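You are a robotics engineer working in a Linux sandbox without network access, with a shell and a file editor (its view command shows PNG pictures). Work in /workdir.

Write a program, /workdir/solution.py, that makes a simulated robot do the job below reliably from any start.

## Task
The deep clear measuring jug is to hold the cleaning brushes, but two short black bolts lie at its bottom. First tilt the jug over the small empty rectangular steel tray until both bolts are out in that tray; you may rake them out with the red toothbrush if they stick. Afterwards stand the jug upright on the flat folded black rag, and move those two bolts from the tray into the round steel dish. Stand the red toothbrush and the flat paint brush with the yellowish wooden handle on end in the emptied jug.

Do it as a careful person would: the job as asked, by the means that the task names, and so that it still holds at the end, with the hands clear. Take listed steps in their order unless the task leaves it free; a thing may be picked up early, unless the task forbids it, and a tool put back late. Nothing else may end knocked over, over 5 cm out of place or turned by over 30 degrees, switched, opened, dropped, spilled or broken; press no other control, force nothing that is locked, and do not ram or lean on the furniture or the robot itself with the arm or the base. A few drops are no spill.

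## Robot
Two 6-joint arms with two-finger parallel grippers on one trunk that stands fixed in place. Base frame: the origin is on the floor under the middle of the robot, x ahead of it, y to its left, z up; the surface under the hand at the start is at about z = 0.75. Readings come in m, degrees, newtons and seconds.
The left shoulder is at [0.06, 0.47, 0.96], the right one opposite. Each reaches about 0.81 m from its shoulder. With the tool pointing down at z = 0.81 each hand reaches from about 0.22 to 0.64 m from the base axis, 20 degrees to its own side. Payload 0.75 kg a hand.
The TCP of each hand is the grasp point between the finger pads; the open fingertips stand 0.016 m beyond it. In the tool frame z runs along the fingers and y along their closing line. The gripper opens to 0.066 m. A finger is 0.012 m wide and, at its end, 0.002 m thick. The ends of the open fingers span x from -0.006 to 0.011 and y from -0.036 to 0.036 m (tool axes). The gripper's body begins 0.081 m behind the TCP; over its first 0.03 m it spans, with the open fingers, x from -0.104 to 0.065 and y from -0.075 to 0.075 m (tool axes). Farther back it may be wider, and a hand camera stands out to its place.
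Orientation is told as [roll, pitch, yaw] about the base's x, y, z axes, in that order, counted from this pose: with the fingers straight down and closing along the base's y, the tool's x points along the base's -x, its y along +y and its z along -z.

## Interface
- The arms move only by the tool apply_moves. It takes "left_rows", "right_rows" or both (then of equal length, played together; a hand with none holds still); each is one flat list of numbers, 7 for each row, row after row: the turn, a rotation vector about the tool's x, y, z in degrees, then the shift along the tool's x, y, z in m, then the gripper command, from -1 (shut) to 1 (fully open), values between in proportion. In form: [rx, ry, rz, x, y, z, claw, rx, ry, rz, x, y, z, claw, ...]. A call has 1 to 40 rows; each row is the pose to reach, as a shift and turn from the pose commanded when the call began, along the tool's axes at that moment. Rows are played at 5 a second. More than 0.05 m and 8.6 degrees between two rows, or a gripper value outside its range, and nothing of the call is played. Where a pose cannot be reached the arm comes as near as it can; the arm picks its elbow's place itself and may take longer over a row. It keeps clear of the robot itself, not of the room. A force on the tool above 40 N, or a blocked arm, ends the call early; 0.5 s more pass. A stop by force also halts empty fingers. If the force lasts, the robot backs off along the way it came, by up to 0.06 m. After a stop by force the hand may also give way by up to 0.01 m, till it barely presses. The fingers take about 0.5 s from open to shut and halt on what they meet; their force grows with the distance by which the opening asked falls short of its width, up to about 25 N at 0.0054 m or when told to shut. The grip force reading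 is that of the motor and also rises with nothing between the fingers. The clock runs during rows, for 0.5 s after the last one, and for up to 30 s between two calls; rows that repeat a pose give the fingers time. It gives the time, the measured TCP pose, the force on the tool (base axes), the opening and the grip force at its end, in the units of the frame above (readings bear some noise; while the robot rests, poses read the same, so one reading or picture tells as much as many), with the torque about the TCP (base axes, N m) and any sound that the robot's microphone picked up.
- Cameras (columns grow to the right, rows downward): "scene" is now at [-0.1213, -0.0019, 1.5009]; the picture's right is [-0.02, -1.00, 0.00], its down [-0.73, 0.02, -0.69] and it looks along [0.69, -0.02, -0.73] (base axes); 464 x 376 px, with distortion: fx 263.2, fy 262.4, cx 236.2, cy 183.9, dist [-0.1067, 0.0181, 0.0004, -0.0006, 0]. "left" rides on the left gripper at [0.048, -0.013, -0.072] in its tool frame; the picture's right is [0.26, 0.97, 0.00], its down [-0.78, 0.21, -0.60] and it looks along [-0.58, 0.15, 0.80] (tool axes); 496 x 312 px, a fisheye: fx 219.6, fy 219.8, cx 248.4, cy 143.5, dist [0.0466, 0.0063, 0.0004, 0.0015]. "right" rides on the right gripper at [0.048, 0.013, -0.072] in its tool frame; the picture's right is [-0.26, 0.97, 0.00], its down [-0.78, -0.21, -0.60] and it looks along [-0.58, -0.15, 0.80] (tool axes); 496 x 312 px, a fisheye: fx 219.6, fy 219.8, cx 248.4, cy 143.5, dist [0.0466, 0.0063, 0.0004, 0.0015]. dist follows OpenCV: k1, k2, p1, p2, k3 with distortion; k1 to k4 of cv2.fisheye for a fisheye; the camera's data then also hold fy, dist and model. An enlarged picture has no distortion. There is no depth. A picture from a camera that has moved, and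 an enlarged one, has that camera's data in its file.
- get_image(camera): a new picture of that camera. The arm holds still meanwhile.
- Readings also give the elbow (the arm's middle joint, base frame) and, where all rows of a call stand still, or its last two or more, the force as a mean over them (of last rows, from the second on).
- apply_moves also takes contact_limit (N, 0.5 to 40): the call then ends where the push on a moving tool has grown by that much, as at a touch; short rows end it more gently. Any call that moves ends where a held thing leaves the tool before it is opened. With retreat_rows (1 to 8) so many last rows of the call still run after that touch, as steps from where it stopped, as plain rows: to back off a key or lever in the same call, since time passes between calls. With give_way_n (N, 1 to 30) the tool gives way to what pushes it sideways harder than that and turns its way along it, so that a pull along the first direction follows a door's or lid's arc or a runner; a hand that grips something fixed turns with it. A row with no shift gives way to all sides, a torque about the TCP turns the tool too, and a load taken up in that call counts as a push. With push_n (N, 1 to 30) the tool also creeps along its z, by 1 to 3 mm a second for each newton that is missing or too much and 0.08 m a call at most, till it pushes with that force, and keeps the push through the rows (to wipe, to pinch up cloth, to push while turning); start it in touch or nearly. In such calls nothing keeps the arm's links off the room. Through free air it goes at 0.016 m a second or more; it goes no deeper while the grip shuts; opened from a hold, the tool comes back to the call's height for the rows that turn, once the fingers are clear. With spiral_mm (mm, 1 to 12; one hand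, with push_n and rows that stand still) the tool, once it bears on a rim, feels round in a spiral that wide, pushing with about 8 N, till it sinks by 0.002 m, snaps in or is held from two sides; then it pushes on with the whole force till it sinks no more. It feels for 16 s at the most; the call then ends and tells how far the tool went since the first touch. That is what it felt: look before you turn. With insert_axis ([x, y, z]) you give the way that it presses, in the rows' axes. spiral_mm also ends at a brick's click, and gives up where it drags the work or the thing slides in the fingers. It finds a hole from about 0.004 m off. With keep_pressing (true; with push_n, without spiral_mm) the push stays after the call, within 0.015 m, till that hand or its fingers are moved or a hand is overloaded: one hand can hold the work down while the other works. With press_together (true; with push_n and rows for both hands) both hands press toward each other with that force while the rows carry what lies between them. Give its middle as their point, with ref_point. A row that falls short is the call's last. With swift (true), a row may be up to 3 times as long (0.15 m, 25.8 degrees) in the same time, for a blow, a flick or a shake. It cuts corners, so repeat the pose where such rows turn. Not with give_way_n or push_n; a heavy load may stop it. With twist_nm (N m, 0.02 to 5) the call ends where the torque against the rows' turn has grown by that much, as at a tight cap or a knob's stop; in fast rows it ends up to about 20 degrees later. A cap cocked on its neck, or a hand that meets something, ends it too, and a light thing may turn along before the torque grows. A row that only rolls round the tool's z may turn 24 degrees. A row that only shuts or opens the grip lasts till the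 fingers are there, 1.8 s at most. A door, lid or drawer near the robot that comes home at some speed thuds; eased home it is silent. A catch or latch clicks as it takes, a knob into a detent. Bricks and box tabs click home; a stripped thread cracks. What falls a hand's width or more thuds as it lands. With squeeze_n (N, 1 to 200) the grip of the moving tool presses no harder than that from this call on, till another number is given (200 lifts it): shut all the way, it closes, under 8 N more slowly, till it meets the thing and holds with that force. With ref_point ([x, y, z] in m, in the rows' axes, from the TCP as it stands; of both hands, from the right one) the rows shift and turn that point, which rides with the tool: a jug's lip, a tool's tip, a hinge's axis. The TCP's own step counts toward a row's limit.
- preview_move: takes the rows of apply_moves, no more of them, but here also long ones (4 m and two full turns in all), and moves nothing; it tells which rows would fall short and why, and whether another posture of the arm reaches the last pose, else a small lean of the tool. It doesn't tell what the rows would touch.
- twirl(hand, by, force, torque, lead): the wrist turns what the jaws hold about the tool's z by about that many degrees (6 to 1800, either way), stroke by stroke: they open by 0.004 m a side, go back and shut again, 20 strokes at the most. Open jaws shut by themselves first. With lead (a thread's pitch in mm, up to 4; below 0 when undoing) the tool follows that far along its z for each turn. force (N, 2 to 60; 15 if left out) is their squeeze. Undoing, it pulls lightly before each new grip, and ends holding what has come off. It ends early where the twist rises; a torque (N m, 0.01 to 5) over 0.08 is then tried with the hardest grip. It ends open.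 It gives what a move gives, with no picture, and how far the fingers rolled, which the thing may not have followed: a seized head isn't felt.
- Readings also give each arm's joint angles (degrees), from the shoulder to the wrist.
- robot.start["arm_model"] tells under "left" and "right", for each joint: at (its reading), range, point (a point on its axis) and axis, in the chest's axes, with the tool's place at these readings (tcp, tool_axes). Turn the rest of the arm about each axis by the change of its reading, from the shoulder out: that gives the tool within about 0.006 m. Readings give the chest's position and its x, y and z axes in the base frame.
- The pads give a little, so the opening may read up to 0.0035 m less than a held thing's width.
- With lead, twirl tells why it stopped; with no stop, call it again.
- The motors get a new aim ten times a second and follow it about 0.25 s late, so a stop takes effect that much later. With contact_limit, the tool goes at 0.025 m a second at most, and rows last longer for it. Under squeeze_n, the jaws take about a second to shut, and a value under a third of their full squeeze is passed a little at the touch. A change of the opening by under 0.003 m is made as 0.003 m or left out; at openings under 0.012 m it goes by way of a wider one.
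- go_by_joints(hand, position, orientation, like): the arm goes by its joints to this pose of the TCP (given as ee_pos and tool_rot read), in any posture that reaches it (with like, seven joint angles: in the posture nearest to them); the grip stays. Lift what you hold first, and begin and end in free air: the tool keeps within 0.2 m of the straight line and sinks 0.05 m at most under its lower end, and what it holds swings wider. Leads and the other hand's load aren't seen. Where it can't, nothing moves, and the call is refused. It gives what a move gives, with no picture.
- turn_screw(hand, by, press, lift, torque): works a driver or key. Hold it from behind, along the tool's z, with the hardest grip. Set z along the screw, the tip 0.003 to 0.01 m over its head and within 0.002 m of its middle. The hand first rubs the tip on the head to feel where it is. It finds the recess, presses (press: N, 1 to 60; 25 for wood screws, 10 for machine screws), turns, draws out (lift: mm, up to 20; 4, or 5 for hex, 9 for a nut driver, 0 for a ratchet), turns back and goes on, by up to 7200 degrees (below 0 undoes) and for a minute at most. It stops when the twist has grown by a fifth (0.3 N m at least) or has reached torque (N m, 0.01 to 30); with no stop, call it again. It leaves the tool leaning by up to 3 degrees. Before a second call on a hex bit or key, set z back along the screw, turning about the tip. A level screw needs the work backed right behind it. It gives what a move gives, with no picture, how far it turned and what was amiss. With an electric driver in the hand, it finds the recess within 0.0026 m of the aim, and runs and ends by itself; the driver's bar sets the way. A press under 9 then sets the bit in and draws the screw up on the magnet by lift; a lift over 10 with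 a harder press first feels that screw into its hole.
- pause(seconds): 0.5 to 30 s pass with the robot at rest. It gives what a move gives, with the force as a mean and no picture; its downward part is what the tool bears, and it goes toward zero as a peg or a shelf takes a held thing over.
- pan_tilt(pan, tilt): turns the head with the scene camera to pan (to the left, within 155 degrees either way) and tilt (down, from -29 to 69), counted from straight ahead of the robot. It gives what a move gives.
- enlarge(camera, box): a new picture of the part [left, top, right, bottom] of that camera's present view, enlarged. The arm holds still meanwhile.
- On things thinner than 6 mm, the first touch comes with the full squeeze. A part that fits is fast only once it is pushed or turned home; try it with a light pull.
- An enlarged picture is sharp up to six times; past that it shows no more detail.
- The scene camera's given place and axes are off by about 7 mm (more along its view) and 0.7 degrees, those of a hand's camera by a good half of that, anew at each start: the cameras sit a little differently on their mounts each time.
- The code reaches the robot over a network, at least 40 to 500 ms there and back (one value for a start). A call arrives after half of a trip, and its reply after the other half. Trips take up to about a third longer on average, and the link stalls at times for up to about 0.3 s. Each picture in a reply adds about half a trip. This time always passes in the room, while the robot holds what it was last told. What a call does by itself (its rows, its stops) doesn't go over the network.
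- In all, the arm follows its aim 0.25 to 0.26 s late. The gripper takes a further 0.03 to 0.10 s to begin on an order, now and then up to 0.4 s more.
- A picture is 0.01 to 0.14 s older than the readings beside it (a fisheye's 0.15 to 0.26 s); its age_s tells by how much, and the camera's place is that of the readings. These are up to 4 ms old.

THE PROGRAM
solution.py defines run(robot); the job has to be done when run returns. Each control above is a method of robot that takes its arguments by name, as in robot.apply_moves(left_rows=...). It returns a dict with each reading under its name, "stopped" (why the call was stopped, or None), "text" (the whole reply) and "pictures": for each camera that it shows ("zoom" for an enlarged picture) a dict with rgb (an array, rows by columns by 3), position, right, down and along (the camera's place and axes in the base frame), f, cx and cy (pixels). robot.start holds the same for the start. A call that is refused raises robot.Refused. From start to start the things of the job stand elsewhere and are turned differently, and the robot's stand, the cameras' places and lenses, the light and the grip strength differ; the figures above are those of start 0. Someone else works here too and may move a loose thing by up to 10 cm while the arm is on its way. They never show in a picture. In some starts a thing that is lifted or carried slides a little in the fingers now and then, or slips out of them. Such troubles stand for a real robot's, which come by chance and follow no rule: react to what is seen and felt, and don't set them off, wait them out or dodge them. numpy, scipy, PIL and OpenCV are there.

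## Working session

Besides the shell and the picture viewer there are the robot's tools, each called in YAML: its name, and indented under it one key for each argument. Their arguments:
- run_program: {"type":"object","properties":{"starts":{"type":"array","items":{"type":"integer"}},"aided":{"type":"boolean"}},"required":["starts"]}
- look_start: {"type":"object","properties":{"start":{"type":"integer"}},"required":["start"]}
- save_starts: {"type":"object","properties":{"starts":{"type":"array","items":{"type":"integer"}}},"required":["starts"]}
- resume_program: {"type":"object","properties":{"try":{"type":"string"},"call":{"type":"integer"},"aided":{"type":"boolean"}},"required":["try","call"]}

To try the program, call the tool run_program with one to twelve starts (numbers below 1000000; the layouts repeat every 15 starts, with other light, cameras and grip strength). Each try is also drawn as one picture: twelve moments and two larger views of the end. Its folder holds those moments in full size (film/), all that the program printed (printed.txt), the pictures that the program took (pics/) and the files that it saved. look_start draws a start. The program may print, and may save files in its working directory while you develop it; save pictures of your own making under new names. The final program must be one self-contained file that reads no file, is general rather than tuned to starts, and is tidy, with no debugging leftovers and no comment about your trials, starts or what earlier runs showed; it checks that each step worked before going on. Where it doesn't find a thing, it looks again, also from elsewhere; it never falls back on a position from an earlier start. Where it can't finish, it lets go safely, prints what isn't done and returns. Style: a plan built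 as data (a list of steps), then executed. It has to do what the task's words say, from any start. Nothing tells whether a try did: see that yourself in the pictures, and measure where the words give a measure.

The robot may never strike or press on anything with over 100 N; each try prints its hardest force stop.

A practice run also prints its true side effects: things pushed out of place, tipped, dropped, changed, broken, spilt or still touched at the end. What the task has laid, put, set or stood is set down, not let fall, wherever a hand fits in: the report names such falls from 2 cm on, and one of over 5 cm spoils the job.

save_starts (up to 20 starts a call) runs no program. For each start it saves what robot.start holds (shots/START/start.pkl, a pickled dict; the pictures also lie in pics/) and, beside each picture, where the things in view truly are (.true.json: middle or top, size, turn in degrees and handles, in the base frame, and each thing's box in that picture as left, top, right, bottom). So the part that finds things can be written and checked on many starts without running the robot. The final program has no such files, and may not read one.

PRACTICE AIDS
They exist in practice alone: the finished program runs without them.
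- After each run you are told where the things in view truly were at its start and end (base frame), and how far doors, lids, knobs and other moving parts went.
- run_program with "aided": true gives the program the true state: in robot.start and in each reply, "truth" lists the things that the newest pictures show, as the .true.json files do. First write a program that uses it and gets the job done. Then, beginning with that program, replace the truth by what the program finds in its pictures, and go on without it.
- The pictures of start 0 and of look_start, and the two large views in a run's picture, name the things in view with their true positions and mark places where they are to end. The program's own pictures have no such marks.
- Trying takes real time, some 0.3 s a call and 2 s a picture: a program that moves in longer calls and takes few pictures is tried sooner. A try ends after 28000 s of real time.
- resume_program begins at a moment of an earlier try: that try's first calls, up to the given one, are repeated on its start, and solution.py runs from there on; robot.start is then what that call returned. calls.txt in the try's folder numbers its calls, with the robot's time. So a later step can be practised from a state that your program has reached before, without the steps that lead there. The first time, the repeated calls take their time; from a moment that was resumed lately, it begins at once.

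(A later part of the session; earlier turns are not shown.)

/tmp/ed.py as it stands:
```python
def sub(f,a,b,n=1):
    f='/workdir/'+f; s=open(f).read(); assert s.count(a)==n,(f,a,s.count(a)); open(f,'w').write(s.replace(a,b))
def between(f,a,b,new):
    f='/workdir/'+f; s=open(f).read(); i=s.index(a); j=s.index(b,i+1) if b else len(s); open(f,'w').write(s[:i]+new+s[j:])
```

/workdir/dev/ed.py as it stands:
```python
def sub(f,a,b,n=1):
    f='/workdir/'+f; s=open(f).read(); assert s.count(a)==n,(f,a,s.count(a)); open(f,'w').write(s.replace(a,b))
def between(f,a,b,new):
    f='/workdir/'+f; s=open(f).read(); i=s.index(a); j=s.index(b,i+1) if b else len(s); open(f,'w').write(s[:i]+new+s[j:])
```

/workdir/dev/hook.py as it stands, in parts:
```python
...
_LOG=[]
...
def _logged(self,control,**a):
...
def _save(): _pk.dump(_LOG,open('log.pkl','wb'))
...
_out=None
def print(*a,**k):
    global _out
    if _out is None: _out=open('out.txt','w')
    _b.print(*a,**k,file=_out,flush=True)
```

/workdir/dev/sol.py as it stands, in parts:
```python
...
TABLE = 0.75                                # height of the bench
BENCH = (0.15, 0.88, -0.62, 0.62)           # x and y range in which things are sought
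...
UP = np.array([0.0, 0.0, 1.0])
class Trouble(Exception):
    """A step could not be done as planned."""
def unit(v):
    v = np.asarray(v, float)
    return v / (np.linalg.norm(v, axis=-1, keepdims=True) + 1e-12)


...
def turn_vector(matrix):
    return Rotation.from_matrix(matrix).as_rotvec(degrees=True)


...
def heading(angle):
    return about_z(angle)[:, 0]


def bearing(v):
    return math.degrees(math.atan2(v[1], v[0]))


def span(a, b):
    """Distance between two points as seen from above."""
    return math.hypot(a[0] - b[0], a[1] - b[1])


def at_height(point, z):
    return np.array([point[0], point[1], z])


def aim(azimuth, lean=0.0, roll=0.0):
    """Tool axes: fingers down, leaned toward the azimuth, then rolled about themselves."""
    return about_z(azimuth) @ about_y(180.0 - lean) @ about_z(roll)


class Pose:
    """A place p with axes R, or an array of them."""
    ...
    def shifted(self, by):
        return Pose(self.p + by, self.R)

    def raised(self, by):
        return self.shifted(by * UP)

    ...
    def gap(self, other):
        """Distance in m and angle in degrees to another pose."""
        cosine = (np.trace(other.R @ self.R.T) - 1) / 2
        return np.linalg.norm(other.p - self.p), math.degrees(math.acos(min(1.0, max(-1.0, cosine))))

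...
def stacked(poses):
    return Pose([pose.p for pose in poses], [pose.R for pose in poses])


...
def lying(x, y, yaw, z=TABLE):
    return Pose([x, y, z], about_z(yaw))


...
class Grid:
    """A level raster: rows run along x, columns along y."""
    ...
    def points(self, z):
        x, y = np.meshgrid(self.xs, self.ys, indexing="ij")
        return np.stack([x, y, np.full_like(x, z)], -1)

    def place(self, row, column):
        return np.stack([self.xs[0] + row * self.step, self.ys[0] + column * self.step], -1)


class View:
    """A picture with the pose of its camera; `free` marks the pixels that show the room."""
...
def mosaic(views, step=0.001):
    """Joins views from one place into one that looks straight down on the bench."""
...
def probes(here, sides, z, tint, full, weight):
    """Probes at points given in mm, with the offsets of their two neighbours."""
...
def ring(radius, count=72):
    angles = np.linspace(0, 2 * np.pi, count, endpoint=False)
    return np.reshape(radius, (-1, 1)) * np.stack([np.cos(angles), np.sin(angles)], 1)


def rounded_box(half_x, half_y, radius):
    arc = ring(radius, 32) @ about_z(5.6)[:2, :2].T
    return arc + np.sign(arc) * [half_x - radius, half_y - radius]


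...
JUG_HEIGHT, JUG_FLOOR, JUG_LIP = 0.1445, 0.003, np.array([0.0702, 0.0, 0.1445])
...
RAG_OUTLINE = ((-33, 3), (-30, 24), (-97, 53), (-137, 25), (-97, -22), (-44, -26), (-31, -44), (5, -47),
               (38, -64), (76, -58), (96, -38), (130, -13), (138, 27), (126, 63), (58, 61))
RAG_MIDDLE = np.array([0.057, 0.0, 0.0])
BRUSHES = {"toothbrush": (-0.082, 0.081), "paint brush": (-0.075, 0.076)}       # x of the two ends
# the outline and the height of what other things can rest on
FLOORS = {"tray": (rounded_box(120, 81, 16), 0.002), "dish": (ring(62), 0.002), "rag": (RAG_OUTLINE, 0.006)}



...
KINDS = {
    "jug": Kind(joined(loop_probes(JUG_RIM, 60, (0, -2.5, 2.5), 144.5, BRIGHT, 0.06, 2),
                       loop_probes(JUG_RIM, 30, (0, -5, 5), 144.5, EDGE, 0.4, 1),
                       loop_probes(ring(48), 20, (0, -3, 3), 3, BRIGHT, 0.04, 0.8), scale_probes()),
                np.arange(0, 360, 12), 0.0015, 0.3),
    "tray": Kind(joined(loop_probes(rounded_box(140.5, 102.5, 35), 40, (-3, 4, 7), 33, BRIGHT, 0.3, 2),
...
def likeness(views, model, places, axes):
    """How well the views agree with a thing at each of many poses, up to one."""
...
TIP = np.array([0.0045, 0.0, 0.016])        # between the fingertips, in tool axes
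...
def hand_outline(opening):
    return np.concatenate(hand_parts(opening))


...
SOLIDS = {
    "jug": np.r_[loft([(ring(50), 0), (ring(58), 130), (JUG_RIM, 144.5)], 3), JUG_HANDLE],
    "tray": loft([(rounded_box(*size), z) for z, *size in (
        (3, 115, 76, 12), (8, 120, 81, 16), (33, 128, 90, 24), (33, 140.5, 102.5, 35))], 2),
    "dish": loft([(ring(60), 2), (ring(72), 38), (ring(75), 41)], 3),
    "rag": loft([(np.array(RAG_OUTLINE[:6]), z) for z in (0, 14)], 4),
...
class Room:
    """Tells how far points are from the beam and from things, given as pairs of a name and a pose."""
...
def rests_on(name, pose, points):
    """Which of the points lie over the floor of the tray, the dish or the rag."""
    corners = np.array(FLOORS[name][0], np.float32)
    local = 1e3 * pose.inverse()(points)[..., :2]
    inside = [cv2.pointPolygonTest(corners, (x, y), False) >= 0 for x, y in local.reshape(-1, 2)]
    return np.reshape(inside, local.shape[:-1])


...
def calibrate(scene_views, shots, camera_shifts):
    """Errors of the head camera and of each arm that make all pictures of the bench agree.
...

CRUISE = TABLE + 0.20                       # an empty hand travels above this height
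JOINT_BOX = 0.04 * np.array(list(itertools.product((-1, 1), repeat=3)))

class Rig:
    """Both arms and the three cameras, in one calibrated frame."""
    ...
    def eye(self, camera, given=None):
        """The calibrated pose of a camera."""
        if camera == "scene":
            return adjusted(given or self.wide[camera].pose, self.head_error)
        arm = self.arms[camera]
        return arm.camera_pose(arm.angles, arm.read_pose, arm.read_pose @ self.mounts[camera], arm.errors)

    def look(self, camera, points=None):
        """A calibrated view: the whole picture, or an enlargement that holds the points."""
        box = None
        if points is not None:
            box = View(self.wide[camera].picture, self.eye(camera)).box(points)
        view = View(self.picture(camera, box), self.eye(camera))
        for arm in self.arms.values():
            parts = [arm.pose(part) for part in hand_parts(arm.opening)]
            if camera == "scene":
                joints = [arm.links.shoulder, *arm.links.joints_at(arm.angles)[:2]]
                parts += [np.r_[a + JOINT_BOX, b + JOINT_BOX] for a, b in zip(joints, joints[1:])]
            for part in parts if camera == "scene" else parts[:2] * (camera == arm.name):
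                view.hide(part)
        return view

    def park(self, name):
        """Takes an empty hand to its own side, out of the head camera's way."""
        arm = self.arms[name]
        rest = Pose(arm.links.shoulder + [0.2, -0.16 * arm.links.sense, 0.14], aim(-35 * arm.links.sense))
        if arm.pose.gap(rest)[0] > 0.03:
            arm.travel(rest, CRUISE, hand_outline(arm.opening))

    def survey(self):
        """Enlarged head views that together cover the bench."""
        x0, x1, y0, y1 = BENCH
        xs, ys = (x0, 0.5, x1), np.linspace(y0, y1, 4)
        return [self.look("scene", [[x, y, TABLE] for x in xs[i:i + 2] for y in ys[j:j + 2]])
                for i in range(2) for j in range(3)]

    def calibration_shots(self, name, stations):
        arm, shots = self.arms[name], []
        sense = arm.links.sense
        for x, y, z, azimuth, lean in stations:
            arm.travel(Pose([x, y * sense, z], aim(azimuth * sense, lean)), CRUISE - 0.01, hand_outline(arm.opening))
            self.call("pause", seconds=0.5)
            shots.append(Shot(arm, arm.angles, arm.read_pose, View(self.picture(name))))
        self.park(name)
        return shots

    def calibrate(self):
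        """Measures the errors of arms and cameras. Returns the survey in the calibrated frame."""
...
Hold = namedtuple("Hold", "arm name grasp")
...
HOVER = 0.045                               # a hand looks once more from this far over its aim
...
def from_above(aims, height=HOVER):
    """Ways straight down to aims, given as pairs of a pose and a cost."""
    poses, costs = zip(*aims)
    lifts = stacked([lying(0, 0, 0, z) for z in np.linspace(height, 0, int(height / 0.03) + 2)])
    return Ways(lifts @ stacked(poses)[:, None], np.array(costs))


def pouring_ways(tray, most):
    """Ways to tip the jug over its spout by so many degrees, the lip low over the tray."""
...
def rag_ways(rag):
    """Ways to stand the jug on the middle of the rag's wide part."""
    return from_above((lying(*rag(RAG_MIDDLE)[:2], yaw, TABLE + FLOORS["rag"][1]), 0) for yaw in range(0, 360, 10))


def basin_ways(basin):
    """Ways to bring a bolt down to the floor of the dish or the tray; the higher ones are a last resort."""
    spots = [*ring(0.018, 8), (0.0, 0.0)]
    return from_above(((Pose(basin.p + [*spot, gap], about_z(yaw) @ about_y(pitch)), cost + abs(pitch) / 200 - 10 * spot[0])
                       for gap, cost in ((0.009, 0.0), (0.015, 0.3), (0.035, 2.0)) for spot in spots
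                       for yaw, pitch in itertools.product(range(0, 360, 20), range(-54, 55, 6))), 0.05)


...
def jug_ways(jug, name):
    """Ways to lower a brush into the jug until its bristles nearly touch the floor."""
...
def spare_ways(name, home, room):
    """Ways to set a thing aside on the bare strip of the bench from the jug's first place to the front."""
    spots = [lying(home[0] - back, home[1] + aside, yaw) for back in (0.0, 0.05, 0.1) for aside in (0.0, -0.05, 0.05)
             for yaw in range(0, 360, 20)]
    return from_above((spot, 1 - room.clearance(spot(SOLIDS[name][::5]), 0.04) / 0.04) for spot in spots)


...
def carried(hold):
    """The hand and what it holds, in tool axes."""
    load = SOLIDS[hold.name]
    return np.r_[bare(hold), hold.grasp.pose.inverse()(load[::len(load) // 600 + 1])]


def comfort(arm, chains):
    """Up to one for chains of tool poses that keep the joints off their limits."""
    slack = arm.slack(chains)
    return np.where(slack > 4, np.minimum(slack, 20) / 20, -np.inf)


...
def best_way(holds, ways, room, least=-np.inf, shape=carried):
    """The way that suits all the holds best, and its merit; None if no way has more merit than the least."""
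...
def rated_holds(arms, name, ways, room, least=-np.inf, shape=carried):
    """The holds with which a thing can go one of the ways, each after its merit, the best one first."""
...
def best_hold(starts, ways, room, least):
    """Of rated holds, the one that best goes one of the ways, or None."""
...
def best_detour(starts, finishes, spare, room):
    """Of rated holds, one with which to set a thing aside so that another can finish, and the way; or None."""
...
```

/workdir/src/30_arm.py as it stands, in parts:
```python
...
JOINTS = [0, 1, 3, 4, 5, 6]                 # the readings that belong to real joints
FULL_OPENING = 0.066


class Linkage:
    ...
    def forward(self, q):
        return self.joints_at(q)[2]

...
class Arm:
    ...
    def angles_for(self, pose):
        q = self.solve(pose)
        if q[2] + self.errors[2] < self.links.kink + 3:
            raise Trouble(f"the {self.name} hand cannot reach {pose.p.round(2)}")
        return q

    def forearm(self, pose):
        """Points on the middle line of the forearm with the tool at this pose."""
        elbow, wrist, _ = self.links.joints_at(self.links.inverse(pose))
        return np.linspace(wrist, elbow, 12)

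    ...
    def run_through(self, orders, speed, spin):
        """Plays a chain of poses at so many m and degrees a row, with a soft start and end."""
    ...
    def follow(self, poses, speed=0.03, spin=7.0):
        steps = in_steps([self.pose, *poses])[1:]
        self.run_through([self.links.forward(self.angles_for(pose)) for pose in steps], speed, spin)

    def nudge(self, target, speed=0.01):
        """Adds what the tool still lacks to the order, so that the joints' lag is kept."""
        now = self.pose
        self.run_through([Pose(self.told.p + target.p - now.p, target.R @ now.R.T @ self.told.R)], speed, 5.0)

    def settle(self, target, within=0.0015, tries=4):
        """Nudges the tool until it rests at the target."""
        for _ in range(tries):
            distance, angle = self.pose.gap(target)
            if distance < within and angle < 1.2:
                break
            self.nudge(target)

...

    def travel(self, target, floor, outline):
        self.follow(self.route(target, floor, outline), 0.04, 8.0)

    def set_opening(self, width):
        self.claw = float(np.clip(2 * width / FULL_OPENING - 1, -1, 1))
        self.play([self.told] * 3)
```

```bash
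cd /workdir/dev && python3 - <<'E'
from ed import *
f='src/25_things.py'
sub(f,'''FLOORS = {"tray": (rounded_box(120, 81, 16), 0.002), "dish": (ring(62), 0.002), "rag": (RAG_OUTLINE, 0.006)}

''','''FLOORS = {"tray": (rounded_box(120, 81, 16), 0.002), "dish": (ring(60), 0.002), "rag": (RAG_OUTLINE, 0.006),
          "jug": (ring(48), JUG_FLOOR)}
''')
s=open('/workdir/'+f).read()
s+='''def find_bolts(views, grid, z, allowed):
    """Poses of the distinct bolts that lie on the level z, the clearest first."""
    bolts, shank = [], np.linspace([-0.007, 0, 0], [0.007, 0, 0], 8)
    for pose, score in search(views, "bolt", grid, z, allowed, count=6):
        apart = (np.linalg.norm(pose(shank)[:, None] - other(shank), axis=-1).min() > 0.006 for other in bolts)
        if score >= KINDS["bolt"].enough and all(apart):
            bolts.append(pose)
    return bolts


def find_standing(view, name, jug):
    """The pose of a brush on its bristles in the jug that fits the view best, and its score."""
    chance, count = np.random.default_rng(0), 20000
    feet, tops = (jug(np.c_[radius * np.sqrt(chance.random((count, 1))) * unit(chance.normal(size=(count, 2))),
                            np.full(count, z)]) for radius, z in ((0.045, JUG_FLOOR), (0.075, JUG_HEIGHT)))
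    down = unit(feet - tops)
    across = unit(np.cross(view.pose.p - jug.p, down))
    axes = np.stack([down, across, np.cross(down, across)], -1)
    places = feet - axes @ [BRUSHES[name][1], 0.0, 0.0045]
    best = likeness([view], KINDS[name].probes, places, axes).argmax()
    return refine([view], KINDS[name].probes, Pose(places[best], axes[best]), (0.002, 0.002, 0), (0, 2, 2))


'''
open('/workdir/'+f,'w').write(s)
f='src/30_arm.py'
sub(f,'''        self.run_through([self.links.forward(self.angles_for(pose)) for pose in steps], speed, spin)''',
'''        self.run_through([self.links.forward(self.angles_for(pose)).raised(SAG) for pose in steps], speed, spin)''')
sub(f,'FULL_OPENING = 0.066\n','FULL_OPENING = 0.066\nSAG = 0.007                                 # the tool hangs about this far under its order\n')
sub(f,'''    def travel(self, target, floor, outline):
        self.follow(self.route(target, floor, outline), 0.04, 8.0)
''','''    def travel(self, target):
        """Takes the empty hand to the target, over all things."""
        self.follow(self.route(target, CRUISE, hand_outline(self.opening)), 0.045, 8.0)
''')
sub(f,'SAG = 0.007 ','CRUISE = TABLE + 0.19                       # above this height a hand clears all things\nSAG = 0.007 ')
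f='src/50_rig.py'
sub(f,'CRUISE = TABLE + 0.20                       # an empty hand travels above this height\n','')
sub(f,'arm.travel(rest, CRUISE, hand_outline(arm.opening))','arm.travel(rest)')
sub(f,'aim(azimuth * sense, lean)), CRUISE - 0.01, hand_outline(arm.opening))','aim(azimuth * sense, lean)))')
sub(f,'''            box = View(self.wide[camera].picture, self.eye(camera)).box(points)
''','''            box = View(self.wide[camera].picture, self.eye(camera)).box(points)
        if box and camera != "scene" and max(box[2] - box[0], box[3] - box[1]) > 220:
            box = None
''')
E
cat > ../src/70_job.py <<'E'
# ---------------------------------------------------------------- skills

LOW = TABLE + 0.075                         # a load is carried at this height where nothing tall is near
STRAY = 0.12                                # a thing is sought this far round its last place
THINGS = ("tray", "dish", "rag", "jug", *BRUSHES)


def surroundings(points, margin):
    """The corners of a box round the points, wider by the margin."""
    low, high = points.min(0) - [margin, margin, 0], points.max(0) + [margin, margin, 0]
    return np.array(list(itertools.product(*zip(low, high))))


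class Job:
    """What is known of the bench, and what the robot can do on it."""

    def __init__(self, robot):
        self.rig = Rig(robot)
        self.arms = list(self.rig.arms.values())
        self.things = {}                    # the last known pose of each thing
        self.bolts = {}                     # the bolts last seen in each place
        self.stood = set()                  # the brushes that stand in the jug
        self.hold = None
        self.home = None                    # where the jug was found
        self.first_sight = None
        self.pours = 0

    # ---- seeing

    def views_of(self, points, arm=None):
        return [self.rig.look(camera, points) for camera in ["scene"] + ([arm.name] if arm else [])]

    def rest_height(self, name, point):
        for below in ("tray", "dish", "rag"):
            if below != name and below in self.things and rests_on(below, self.things[below], point):
                return TABLE + FLOORS[below][1]
        return TABLE

    def spot(self, views, name, grid, z=TABLE):
        """Seeks a thing in the views and notes its pose. Tells whether it was found."""
        pose, score = search(views, name, grid, z)[0]
        height = self.rest_height(name, pose.p)
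        if height != z:
            pose, score = search(views, name, Grid.around(pose.p, 0.015, grid.step), height, count=1)[0]
        if score >= KINDS[name].enough:
            self.things[name] = pose
        return score >= KINDS[name].enough

    def sight(self, name, arm=None):
        """Finds a thing again near its last place."""
        last = self.things[name]
        views = self.views_of(surroundings(last(SOLIDS[name]), 0.06), arm)
        if not self.spot(views, name, Grid.around(last.p, STRAY, KINDS[name].step), last.p[2]):
            raise Trouble(f"the {name} is no longer seen in its place")
        return views

    def peek(self, point, side=0):
        """Holds a hand camera over a point, from one of several sides, and returns that arm."""
        options = []
        for arm, azimuth, lean, back in itertools.product(self.arms, range(0, 360, 20), (0, 20, 40), (0.0, 0.06, 0.12)):
            axes = aim(azimuth, lean)
            pose = Pose(at_height(point, CRUISE + 0.04) - back * heading(azimuth + 90 * side), axes)
            facing = unit(point - pose.p) @ (pose @ self.rig.mounts[arm.name]).R[:, 2]
            options.append((facing + 0.3 * comfort(arm, stacked([pose])), arm, pose))
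        _, arm, pose = max(options, key=lambda option: option[0])
        self.use(arm)
        arm.travel(pose)
        return arm

    def seek(self, name, overview):
        """Finds a thing anywhere on the bench: in the head's overview, else with the hand cameras."""
        grid = Grid(BENCH, KINDS[name].step)
        if self.spot([overview], name, grid):
            return
        for x, y in itertools.product((0.3, 0.55), (-0.1, -0.35, 0.2)):
            point = np.array([x, y, TABLE])
            if self.spot([self.rig.look(self.peek(point).name)], name, Grid.around(point, 0.18, grid.step)):
                return
        raise Trouble(f"the {name} cannot be found")

    def take_stock(self, views):
        overview = mosaic(views)
        for name in THINGS:
            last = self.things.get(name)
            if name not in self.stood and not (last and self.spot([overview], name, Grid.around(last.p, STRAY, KINDS[name].step))):
                self.seek(name, overview)
        return overview

    def count_bolts(self, place, arm=None):
        """Looks for bolts on the floor of the jug, the tray or the dish."""
        self.sight(place, arm)
        pose, (outline, floor) = self.things[place], FLOORS[place]
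        corners = pose(np.c_[np.array(outline) * 1e-3, np.zeros(len(outline))])
        views = self.views_of(surroundings(corners, 0.015), arm)
        grid = Grid.around(pose.p, np.abs(corners - pose.p).max(), KINDS["bolt"].step)
        self.bolts[place] = find_bolts(views, grid, pose.p[2] + floor, rests_on(place, pose, grid.points(0)))[:2]
        return len(self.bolts[place])

    def sight_bolt(self, arm):
        """Finds the bolt that is to be taken again, keeping the sense of its axis."""
        last = self.things["bolt"]
        views = self.views_of(surroundings(last.p[None], 0.05), arm)
        found = find_bolts(views, Grid.around(last.p, 0.02, KINDS["bolt"].step), last.p[2], True)
        if not found:
            raise Trouble("the bolt is no longer seen in its place")
        pose = min(found, key=lambda bolt: span(bolt.p, last.p))
        self.things["bolt"] = pose @ lying(0, 0, 180 * (pose.gap(last)[1] > 90), 0)

    def room(self, without):
        others = [(name, pose) for name, pose in self.things.items() if name != without]
        return Room(others + [("bolt", pose) for poses in self.bolts.values() for pose in poses])

    # ---- handling

    def use(self, arm=None):
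        """Parks the arms, except for the one that is to work."""
        for other in self.arms:
            if other is not arm:
                self.rig.park(other.name)

    def holding(self):
        return self.hold is not None and self.hold.arm.opening > 0.0015

    def check_hold(self):
        """Makes sure that the thing is in the fingers, and notes how it sits there."""
        arm, name, grasp = self.hold
        if not self.holding():
            raise Trouble(f"the {name} is not in the fingers")
        if name == "bolt":
            return
        inverse, kind = grasp.pose.inverse(), KINDS[name]
        views = self.views_of(surroundings((arm.pose @ inverse)(SOLIDS[name]), 0.02), arm)
        model = kind.probes._replace(points=inverse(kind.probes.points))
        seat, score = refine(views, model, arm.pose, (0.005, 0.001, 0.005), (1.5, 8, 1.5), TIP, 4000)
        if score >= kind.enough:
            self.hold = Hold(arm, name, grasp._replace(pose=grasp.pose @ seat.inverse() @ arm.pose))

    def lift_off(self):
        """Lifts what was grasped; first a little to the side if it lies under or against something."""
        arm, outline, room = self.hold.arm, carried(self.hold), self.room(self.hold.name)
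        start = arm.pose.raised(0.005)

        def clearance(aside):
            return min(room.clearance(start.shifted(aside + h * UP)(outline), 0.005) for h in (0, 0.012, 0.024, 0.036))

        aside = max([np.zeros(3)] + [0.015 * heading(azimuth) for azimuth in range(0, 360, 30)], key=clearance)
        if aside.any():
            arm.settle(start.shifted(aside), 0.003, 2)
        arm.follow([start.shifted(aside).raised(HOVER)], 0.015)

    def take(self, hold):
        arm, name, grasp = hold
        planned = self.things[name]
        self.use(arm)
        arm.set_opening(grasp.opening)
        arm.travel((planned @ grasp.pose).raised(HOVER))
        self.sight_bolt(arm) if name == "bolt" else self.sight(name, arm)
        distance, angle = planned.gap(self.things[name])
        if distance > 0.01 or angle > 15:
            raise Trouble(f"the {name} has moved")
        target = self.things[name] @ grasp.pose
        arm.settle(target.raised(HOVER - 0.005), 0.003)
        arm.settle(target.raised(0.012))
        arm.settle(target.raised(-0.001), tries=2)
        arm.set_opening(0.0)
        self.hold = Hold(arm, name, grasp._replace(pose=self.things[name].inverse() @ arm.pose))
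        if not self.holding():
            raise Trouble(f"the fingers missed the {name}")
        self.lift_off()
        self.check_hold()

    def carry(self, target):
        """Takes the laden hand to the target, low unless the jug is in the way."""
        arm, outline = self.hold.arm, carried(self.hold)
        route = arm.route(target, LOW, outline)
        tall = Room([(name, self.things[name]) for name in ("jug", *self.stood) if self.hold.name != "jug"])
        if any(tall.clearance(np.r_[pose(outline), arm.forearm(pose)], 0.06) < 0.05 for pose in route):
            route = arm.route(target, CRUISE, outline)
        arm.follow(route)

    def bring(self, ways_of, goal=None):
        """Carries the held thing to the start of the best way, looks again and returns the tool's poses on it."""
        for trip in range(5):
            arm, name, grasp = self.hold
            ways = ways_of()
            turns = Rotation.from_matrix((ways.poses[:, 0] @ grasp.pose).R @ arm.pose.R.T).magnitude()
            moves = np.linalg.norm((ways.poses[:, 0] @ grasp.pose).p - arm.pose.p, axis=1)
            ways = ways._replace(cost=ways.cost + (0.1 * turns if trip == 0 else turns + 5 * moves))
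            way = best_way([self.hold], ways, self.room(name))[0]
            if way is None:
                raise Trouble(f"the hand finds no way with the {name}")
            poses = way @ grasp.pose
            distance, angle = arm.pose.gap(poses[0])
            if trip > 0 and distance < 0.035 and angle < 20:
                return poses
            self.carry(poses[0])
            self.check_hold()
            if goal:
                self.sight(goal, arm)
        raise Trouble(f"the way with the {self.hold.name} keeps changing")

    def put(self, ways_of, goal=None):
        """Sets the held thing down at the end of the best way, lets go and draws back."""
        poses = self.bring(ways_of, goal)
        arm, name, grasp = self.hold
        arm.settle(poses[0], 0.003)
        arm.settle(poses[-1].raised(0.012), 0.002)
        arm.settle(poses[-1], tries=3)
        if not self.holding():
            raise Trouble(f"the {name} has slipped out")
        self.things[name] = arm.pose @ grasp.pose.inverse()
        self.hold = None
        arm.set_opening(grasp.opening)
        arm.nudge(poses[-1].raised(HOVER + 0.015))

    def spare(self, name):
        return spare_ways(name, self.home, self.room(name))

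    def detour(self, starts, ways):
        """One of the rated holds, and the way to a spot from where the thing can go one of the ways; or None."""
        name = starts[0][1].name
        room = self.room(name)
        return best_detour(starts, rated_holds(self.arms, name, ways, room, 1.0), self.spare(name), room)

    def put_aside(self, way):
        name = self.hold.name
        self.put(lambda: from_above((way[-1] @ lying(0, 0, yaw, 0), abs(yaw) / 20) for yaw in (0, -10, 10, -20, 20)))
        self.things[name] = lying(*self.things[name].p[:2], self.things[name].yaw)

    def fetch(self, name, ways):
        """Takes a thing so that it can go one of the ways, if need be after moving it to a better place."""
        for may_shift in (True, False):
            room = self.room(name)
            starts = rated_holds(self.arms, name, from_above([(self.things[name], 0.0)]), room, shape=bare)
            if not starts:
                raise Trouble(f"no hand can take the {name} where it lies")
            hold = best_hold(starts, ways, room, 2.2)
            detour = may_shift and not hold and self.detour(starts, ways)
            if not detour:
                break
            self.take(detour[0])
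            self.put_aside(detour[1])
        hold = hold or best_hold(starts, ways, room, -1.0)
        if not hold:
            raise Trouble(f"no hand can take the {name} where it has to go")
        self.take(hold)

    def let_go(self):
        """Sets down what is still held, and takes both hands out of the way."""
        if self.holding():
            name = self.hold.name
            self.check_hold()
            self.put(lambda: basin_ways(self.things["tray"]) if name == "bolt" else self.spare(name))
        if self.hold:
            self.hold.arm.set_opening(self.hold.grasp.opening)
            self.hold = None
        self.use()

    def recover(self):
        self.let_go()
        self.things.pop("bolt", None)
        self.take_stock(self.rig.survey())

    # ---- the steps of the job

    def get_bearings(self):
        self.first_sight = self.take_stock(self.rig.calibrate())
        self.home = self.things["jug"].p

    def has_bearings(self):
        return self.home is not None

    def pour(self):
        most = min(125 + 12 * self.pours, 150)

        def ways():
            return pouring_ways(self.things["tray"], most)

        self.bolts.pop("jug", None)
        self.fetch("jug", ways())
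        poses, arm = self.bring(ways, "tray"), self.hold.arm
        steep = int(10 * 85 / most) + 1
        arm.follow(list(poses[:steep]), 0.025, 6.0)
        arm.follow(list(poses[steep:]), 0.012, 2.0)
        self.pours += 1
        arm.follow(list(poses[::-1].raised(0.02)), 0.025, 7.0)
        self.check_hold()
        detour = self.detour([(0.0, self.hold)], rag_ways(self.things["rag"]))
        if detour:
            self.put_aside(detour[1])
        self.let_go()

    def bolts_are_out(self):
        return self.pours > 0 and (self.count_bolts("tray") == 2 or self.count_bolts("tray", self.peek(self.things["tray"].p)) == 2)

    def stand_jug(self):
        def ways():
            return rag_ways(self.things["rag"])

        self.fetch("jug", ways())
        self.put(ways, "rag")

    def jug_is_on_rag(self):
        self.use()
        self.sight("rag")
        self.sight("jug")
        return span(self.things["jug"].p, self.things["rag"](RAG_MIDDLE)) < 0.02

    def move_bolt(self):
        def ways():
            return basin_ways(self.things["dish"])

        if not self.bolts["tray"]:
            raise Trouble("no bolt is seen in the tray")
        self.things["bolt"] = self.bolts["tray"].pop(0)
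        self.fetch("bolt", ways())
        self.put(ways, "dish")
        del self.things["bolt"]

    def bolts_are_in_dish(self, count):
        self.use()
        if self.count_bolts("tray") > 2 - count:
            return False
        return self.count_bolts("dish") >= count or self.count_bolts("dish", self.peek(self.things["dish"].p)) >= count

    def stand_brush(self, name):
        def ways():
            return jug_ways(self.things["jug"], name)

        self.use()
        self.sight(name)
        self.fetch(name, ways())
        self.put(ways, "jug")
        self.stood.add(name)

    def brush_stands(self, name):
        if name not in self.stood:
            return False
        self.use()
        self.sight("jug")
        jug = self.things["jug"]
        around = surroundings(jug(SOLIDS["jug"]) * [1, 1, 1], 0.02)
        for side in (None, 0, 1):
            camera = "scene" if side is None else self.peek(jug.p, side).name
            pose, score = find_standing(self.rig.look(camera, around), name, jug)
            if score >= KINDS[name].enough:
                self.things[name] = pose
                return True
        self.stood.remove(name)
        raise Trouble(f"the {name} is not seen standing in the jug")


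E
cat > ../src/80_plan.py <<'E'
# ---------------------------------------------------------------- the plan

# what is to be achieved, the skill that does it, the check that it holds, and whether it must hold at the end
Step = namedtuple("Step", "words do done lasting")
PLAN = [
    Step("calibrate and find all things", Job.get_bearings, Job.has_bearings, False),
    Step("tilt the jug over the tray until both bolts lie in the tray", Job.pour, Job.bolts_are_out, False),
    Step("stand the jug upright on the rag", Job.stand_jug, Job.jug_is_on_rag, True),
    Step("move one bolt into the dish", Job.move_bolt, lambda job: job.bolts_are_in_dish(1), False),
    Step("move the other bolt into the dish", Job.move_bolt, lambda job: job.bolts_are_in_dish(2), True),
    *(Step(f"stand the {name} in the jug", functools.partial(Job.stand_brush, name=name),
           functools.partial(Job.brush_stands, name=name), True) for name in BRUSHES)]
TRIES = 5


def achieve(job, step):
    """Works on a step until its check holds or the tries are spent."""
    troubled = False
    for tried in range(TRIES + 1):
        try:
            if troubled:
                job.recover()
            troubled = False
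            if step.done(job):
                return True
            if tried < TRIES:
                step.do(job)
        except Trouble as trouble:
            print(f"While trying to {step.words}: {trouble}.")
            troubled = True
    return False


def run(robot):
    job = Job(robot)
    steps = PLAN + [step for step in PLAN if step.lasting]
    undone = list(itertools.dropwhile(lambda step: achieve(job, step), steps))
    try:
        job.let_go()
    except Trouble as trouble:
        print(f"The hands could not be cleared: {trouble}.")
    print("Not done: " + "; ".join(dict.fromkeys(step.words for step in undone)) if undone else "The job is done.")
E
cat > dbg.py <<'E'


# ---- development: tracing of the job
def _truth_in(names):
    T=next((e['truth'] for e in _LOG[::-1] if e['truth']),[])
    return [(t['name'][:7],t['centre'],t.get('yaw'),t.get('tilt')) for t in T if t['name'] in names]
def _P(p): return f"({p.p[0]:.3f},{p.p[1]:.3f},{p.p[2]:.3f} yaw {p.yaw:.0f} tilt {p.tilt:.0f})"
def _wrap(name):
    f=getattr(Job,name)
    def g(self,*a,**k):
        old=_logged.tag; _logged.tag=name+''.join(' '+x for x in a if isinstance(x,str))+''.join(' '+x.name for x in a if isinstance(x,Hold))
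        t=_time.process_time(); print(f'> {_logged.tag}')
        h0=self.hold
        try: r=f(self,*a,**k)
        finally: tag,_logged.tag=_logged.tag,old
        if name=='check_hold':
            d=h0.grasp.pose.inverse()@self.hold.grasp.pose
            print('   seat change mm',((d(TIP)-TIP)*1e3).round(1),'deg',turn_vector(d.R).round(1))
        if name in('count_bolts',): print('   bolts',a[0],[_P(b) for b in self.bolts[a[0]]])
        if _time.process_time()-t>8: print(f'< {tag} cpu {_time.process_time()-t:.0f}')
        return r
    setattr(Job,name,g)
for _n in 'sight peek seek take_stock count_bolts sight_bolt check_hold take bring put fetch let_go recover pour stand_jug move_bolt stand_brush brush_stands'.split(): _wrap(_n)
_search=search
def search(views,name,*a,**k):
    r=_search(views,name,*a,**k); print('   search',name,len(views),[(_P(p),round(s,2)) for p,s in r[:(6 if name=='bolt' else 1)] if name!='bolt' or s>0.3]); return r
_fs=find_standing
def find_standing(v,name,jug):
    p,s=_fs(v,name,jug); print('   standing',name,round(s,2),'foot',((p([BRUSHES[name][1],0,0.0045])-jug.p)*1e3).round(),'lean',round(math.degrees(math.acos(-p.R[2,0]))),'toward',round(bearing(-p.R[:,0]))); return p,s
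_refine=refine
def refine(views,model,pose,shift,swing,about=np.zeros(3),first=1000):
    r=_refine(views,model,pose,shift,swing,about,first)
    if first>1000: print('   seat score',round(r[1],2),'was',round(likeness(views,model,pose.p[None],pose.R[None])[0],2),'each',[round(likeness([v],model,r[0].p[None],r[0].R[None])[0],2) for v in views])
    return r
_look=Rig.look
def _look2(self,*a,**k):
    v=_look(self,*a,**k); _LOG[-1]['free']=np.packbits(v.free); 
    if _JOB: j=_JOB[0]; _LOG[-1]['things']={n:(p.p,p.R) for n,p in j.things.items()}; _LOG[-1]['hold']=j.hold and (j.hold.arm.name,j.hold.name,j.hold.grasp.pose.p,j.hold.grasp.pose.R,j.hold.arm.pose.p,j.hold.arm.pose.R)
    return v
Rig.look=_look2
_JOB=[]
_init=Job.__init__
def _init2(self,robot): _init(self,robot); _JOB[:]=[self]
Job.__init__=_init2
_run=run
def run(robot):
    import traceback
    try: _run(robot)
    except Exception: print(traceback.format_exc()); raise
    finally:
        print('END clock',_JOB[0].rig.reading['clock'],'calls',_logged.n,'pictures',len(_LOG),'cpu',round(_time.process_time())); _save()
        _out.close(); _b.print(*[l for l in open('out.txt').read().split('\n') if l.startswith(('While','Not done','The ','END'))],sep='\n')
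E
cd ..; ./build.sh dev/dbg.py; python3 -m pyflakes dev/sol.py 2>&1 | head
```

```text
python3.13: No module named pyflakes
```

run_program:
  starts: [0]
  aided: true

```text
start 0: the program ran to its end; ended at 552 s after 226 calls; force stops 0; side effects: measuring jug tipped; small tray was pushed out of place; picture: runs/012_start0/film.png
truly, at the start (base frame, m): measuring jug middle [0.45, -0.115, 0.822], turned -90.0 degrees; small steel tray middle [0.43, -0.38, 0.766], turned -90.0 degrees; folded dark rag middle [0.397, 0.259, 0.757], turned -101.0 degrees; short bolt middle [0.45, -0.092, 0.759], turned -90.0 degrees; steel parts dish middle [0.725, -0.239, 0.771], turned -97.0 degrees; short bolt middle [0.45, -0.132, 0.759], turned -90.0 degrees; old toothbrush middle [0.34, -0.191, 0.757], turned -90.0 degrees; parts brush middle [0.27, -0.205, 0.754], turned -125.0 degrees; green cloth middle [0.437, -0.605, 0.762], its own corners [[0.346, -0.63, 0.751], [0.424, -0.682, 0.751], [0.491, -0.572, 0.751], [0.333, -0.575, 0.751]], 46% lying open
truly, at the end (base frame, m): measuring jug middle [0.472, -0.084, 0.798], turned 145.0 degrees; small steel tray middle [0.425, -0.453, 0.766], turned -91.0 degrees; folded dark rag middle [0.397, 0.259, 0.757], turned -101.0 degrees; short bolt middle [0.505, -0.035, 0.763], turned 142.0 degrees; steel parts dish middle [0.725, -0.239, 0.771], turned -97.0 degrees; old toothbrush middle [0.34, -0.191, 0.757], turned -90.0 degrees; parts brush middle [0.27, -0.205, 0.754], turned -125.0 degrees; green cloth middle [0.438, -0.607, 0.761], its own corners [[0.346, -0.63, 0.751], [0.426, -0.684, 0.751], [0.494, -0.571, 0.751], [0.333, -0.575, 0.751]], 45% lying open; red screwdriver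 middle [0.527, 0.63, 0.77], turned -32.0 degrees; unwashed fork leg middle [0.283, -0.938, 0.772], turned -90.0 degrees; ratchet handle middle [0.579, 0.722, 0.804], turned -165.0 degrees; club hammer middle [0.662, 0.707, 0.789], turned -163.0 degrees
While trying to tilt the jug over the tray until both bolts lie in the tray: the hand finds no way with the jug.
While trying to stand the jug upright on the rag: the jug is no longer seen in its place.
While trying to stand the jug upright on the rag: the jug cannot be found.
While trying to stand the jug upright on the rag: the jug cannot be found.
While trying to stand the jug upright on the rag: the jug cannot be found.
While trying to stand the jug upright on the rag: the jug cannot be found.
While trying to stand the jug upright on the rag: the jug cannot be found.
Not done: stand the jug upright on the rag; move one bolt into the dish; move the other bolt into the dish; stand the toothbrush in the jug; stand the paint brush in the jug
END clock 551.7 calls 226 pictures 107 cpu 200
```

```bash
cd /workdir; grep -n "" runs/012_start0/out.txt | sed -n '18,110p' | cut -c1-210 | sed 's/ z=\[.*q=/ q=/'
```

```text
18:left [-0.25  0.03  0.13  2.25  0.85 -3.52  1.17 -1.01  2.11  2.69  3.07 -7.4  -0.38  0.03  0.01] 
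19:support [145, 165, 318, 127, 270, 132, 106, 434, 251, 348] cpu 22.8
20:> take_stock
21:> seek tray
22:   search tray 1 [('(0.417,-0.382,0.750 yaw -1 tilt 0)', np.float64(0.96))]
23:> seek dish
24:   search dish 1 [('(0.715,-0.245,0.750 yaw 0 tilt 0)', np.float64(0.85))]
25:> seek rag
26:   search rag 1 [('(0.388,0.258,0.750 yaw -102 tilt 0)', np.float64(0.93))]
27:> seek jug
28:   search jug 1 [('(0.443,-0.105,0.750 yaw 87 tilt 0)', np.float64(0.54))]
29:> seek toothbrush
30:   search toothbrush 1 [('(0.331,-0.193,0.750 yaw -88 tilt 0)', np.float64(0.89))]
31:> seek paint brush
32:   search paint brush 1 [('(0.259,-0.210,0.750 yaw -125 tilt 0)', np.float64(0.84))]
33:< take_stock cpu 16
34:> fetch jug
35:> take jug
36:  #43 t=98.4 r n=3 p=[ 0.248 -0.627  1.105] q=[-40. -19. 101.   1.  98.  -5.] w=0.0381 gf=0.1 F=[0.7, -1.0, 1.3]
37:  #44 t=102.5 r n=17 p=[ 0.5   -0.104  0.93 ] q=[27. 33. 78. 51. 53. 97.] w=0.0381 gf=0.2 F=[3.0, -0.3, 6.3]
38:> sight jug
39:   search jug 2 [('(0.442,-0.105,0.750 yaw 89 tilt 0)', np.float64(0.34))]
40:  #47 t=106.0 r n=4 p=[ 0.496 -0.102  0.908] q=[27. 35. 78. 52. 53. 95.] w=0.0381 gf=0.0 F=[-13.6, -6.6, 1.4]
41:  #48 t=107.0 r n=2 p=[ 0.498 -0.099  0.912] q=[28. 35. 77. 52. 54. 95.] w=0.0381 gf=0.1 F=[-16.3, -8.4, -0.1]
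42:  #49 t=108.7 r n=5 p=[ 0.5   -0.096  0.89 ] q=[28. 38. 78. 54. 51. 91.] w=0.0381 gf=0.0 F=[4.6, 1.5, 6.3]
43:  #50 t=109.7 r n=2 p=[ 0.497 -0.099  0.882] q=[28. 38. 79. 54. 51. 91.] w=0.0381 gf=0.0 F=[5.6, 2.3, 4.5]
44:  #51 t=110.8 r n=2 p=[ 0.497 -0.099  0.882] q=[28. 38. 79. 54. 51. 91.] w=0.0381 gf=0.1 F=[1.3, 1.3, 2.2]
45:  #52 t=111.8 r n=2 p=[ 0.496 -0.102  0.88 ] q=[28. 38. 79. 53. 51. 91.] w=0.0381 gf=0.1 F=[-11.8, -4.7, -1.3]
46:  #53 t=112.8 r n=2 p=[ 0.498 -0.1    0.878] q=[27. 38. 79. 55. 50. 90.] w=0.0381 gf=0.1 F=[-13.7, -6.8, 3.7]
47:  #54 t=113.8 r n=2 p=[ 0.501 -0.099  0.877] q=[27. 38. 79. 55. 49. 89.] w=0.0381 gf=0.4 F=[-5.4, -2.9, 6.0]
48:  #55 t=115.3 r n=3 p=[ 0.502 -0.099  0.877] q=[27. 38. 79. 56. 49. 89.] w=0.0101 gf=24.9 F=[2.4, -0.5, 7.7]
49:  #56 t=117.4 r n=7 p=[ 0.501 -0.102  0.908] q=[27. 36. 76. 50. 54. 97.] w=0.0062 gf=24.8 F=[-1.6, -0.2, -10.5]
50:> check_hold
51:   seat score 0.4 was -0.03 each [np.float64(0.34), np.float64(0.34)]
52:   seat change mm [-0.  -6.  -0.3] deg [  3.8 -10.6  -1. ]
53:> bring tray
54:While trying to tilt the jug over the tray until both bolts lie in the tray: the hand finds no way with the jug.
55:> recover
56:> let_go
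57:> check_hold
58:   seat score 0.54 was 0.05 each [np.float64(0.52), np.float64(0.37)]
59:   seat change mm [ 0.2 -2.9  2.2] deg [ 1.5  0.5 -2.1]
60:> put
61:> bring
62:  #61 t=125.7 r n=6 p=[ 0.499 -0.106  0.922] q=[ 29.  35.  72.  38.  57. 111.] w=0.0062 gf=25.2 F=[11.8, 5.5, 0.9]
63:> check_hold
64:   seat score 0.47 was 0.09 each [np.float64(0.42), np.float64(0.38)]
65:   seat change mm [0.7 1.9 0.5] deg [ 0.7 -0.3 -0.2]
66:  #64 t=130.2 r n=6 p=[ 0.496 -0.103  0.903] q=[ 30.  36.  74.  41.  54. 106.] w=0.0062 gf=25.3 F=[3.9, 1.9, 4.2]
67:  #65 t=131.7 r n=4 p=[ 0.497 -0.104  0.89 ] q=[ 29.  37.  75.  41.  54. 106.] w=0.0062 gf=25.0 F=[3.7, 1.6, 3.2]
68:  #66 t=133.2 r n=4 p=[ 0.496 -0.104  0.878] q=[ 29.  38.  76.  42.  52. 105.] w=0.0062 gf=25.2 F=[4.6, 1.5, 3.8]
69:  #67 t=134.6 r n=3 p=[ 0.496 -0.104  0.877] q=[ 29.  38.  76.  42.  52. 105.] w=0.0381 gf=0.0 F=[-8.7, -4.0, 1.3]
70:  #68 t=137.0 r n=9 p=[ 0.496 -0.107  0.913] q=[ 29.  36.  71.  38.  60. 112.] w=0.0381 gf=0.1 F=[-0.3, 0.3, -8.1]
71:  #69 t=141.1 r n=17 p=[ 0.26  -0.628  1.1  ] q=[-39. -19. 102.   3.  95.  -4.] w=0.0381 gf=0.2 F=[-3.2, 4.6, -9.8]
72:> take_stock
73:   search tray 1 [('(0.417,-0.383,0.750 yaw -0 tilt 0)', np.float64(0.94))]
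74:   search dish 1 [('(0.715,-0.244,0.750 yaw 0 tilt 0)', np.float64(0.85))]
75:   search rag 1 [('(0.389,0.258,0.750 yaw -102 tilt 0)', np.float64(0.93))]
76:   search jug 1 [('(0.442,-0.106,0.750 yaw 79 tilt 0)', np.float64(0.52))]
77:   search toothbrush 1 [('(0.331,-0.192,0.750 yaw -88 tilt 0)', np.float64(0.87))]
78:   search paint brush 1 [('(0.259,-0.210,0.750 yaw -124 tilt 0)', np.float64(0.83))]
79:< recover cpu 9
80:> fetch jug
81:> take jug
82:  #76 t=147.3 r n=3 p=[ 0.26  -0.629  1.102] q=[-40. -19. 101.   3.  95.  -4.] w=0.0381 gf=0.0 F=[-2.3, 1.6, -3.8]
83:  #77 t=151.6 r n=18 p=[ 0.502 -0.112  0.928] q=[ 28.  29.  85.  52.  44. 101.] w=0.0381 gf=0.0 F=[2.3, -0.3, 5.6]
84:> sight jug
85:   search jug 2 [('(0.442,-0.106,0.750 yaw 79 tilt 0)', np.float64(0.35))]
86:  #80 t=155.1 r n=4 p=[ 0.497 -0.111  0.914] q=[28. 30. 86. 54. 43. 98.] w=0.0381 gf=0.1 F=[4.0, 0.8, 5.3]
87:  #81 t=156.7 r n=5 p=[ 0.496 -0.109  0.887] q=[28. 33. 88. 58. 42. 93.] w=0.0381 gf=0.1 F=[2.6, 0.9, 5.0]
88:  #82 t=157.8 r n=2 p=[ 0.498 -0.111  0.884] q=[28. 33. 88. 57. 41. 94.] w=0.0381 gf=0.0 F=[3.4, 1.2, 4.7]
89:  #83 t=159.2 r n=4 p=[ 0.499 -0.11   0.876] q=[28. 34. 88. 59. 40. 92.] w=0.0381 gf=0.3 F=[3.7, 0.0, 7.2]
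90:  #84 t=160.2 r n=2 p=[ 0.498 -0.11   0.873] q=[28. 34. 88. 59. 40. 92.] w=0.0381 gf=0.1 F=[4.3, 1.2, 8.4]
91:  #85 t=161.7 r n=3 p=[ 0.498 -0.11   0.874] q=[28. 34. 88. 59. 40. 92.] w=0.0115 gf=24.7 F=[-1.1, -0.6, 6.8]
92:  #86 t=163.8 r n=7 p=[ 0.496 -0.114  0.906] q=[ 28.  31.  86.  52.  44. 101.] w=0.0031 gf=25.0 F=[-0.9, 0.1, -4.4]
93:> check_hold
94:   seat score 0.18 was -0.08 each [np.float64(0.22), np.float64(0.05)]
95:   seat change mm [-0. -0. -0.] deg [0. 0. 0.]
96:> bring tray
97:  #89 t=170.2 r n=16 p=[ 0.501 -0.448  0.942] q=[-12.  35.  73.  38.  97.  56.] w=0.0028 gf=25.1 F=[-10.3, 2.7, 1.1]
98:> check_hold
99:   seat score 0.12 was -0.1 each [np.float64(0.06), np.float64(0.16)]
100:   seat change mm [-0. -0. -0.] deg [0. 0. 0.]
101:> sight tray
102:   search tray 2 [('(0.419,-0.383,0.750 yaw -0 tilt 0)', np.float64(0.76))]
103:  #94 t=177.6 r n=15 p=[ 0.496 -0.421  0.907] q=[ 19.  20.  97. -30.  63. 107.] w=0.0036 gf=25.5 F=[4.7, 2.4, 9.0]
104:  #95 t=183.7 r n=27 p=[ 0.475 -0.376  0.852] q=[ 39.  47.  93. -65.  91. 145.] w=0.0025 gf=25.3 F=[-10.6, -9.1, 4.9]
105:  #96 t=188.5 r n=21 p=[ 0.503 -0.452  0.961] q=[-13.  34.  70.  38. 100.  59.] w=0.0025 gf=25.2 F=[-20.6, 6.8, -4.3]
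106:> check_hold
107:   seat score 0.07 was -0.06 each [np.float64(0.03), np.float64(0.06)]
108:   seat change mm [-0. -0. -0.] deg [0. 0. 0.]
109:> put
110:> bring
```

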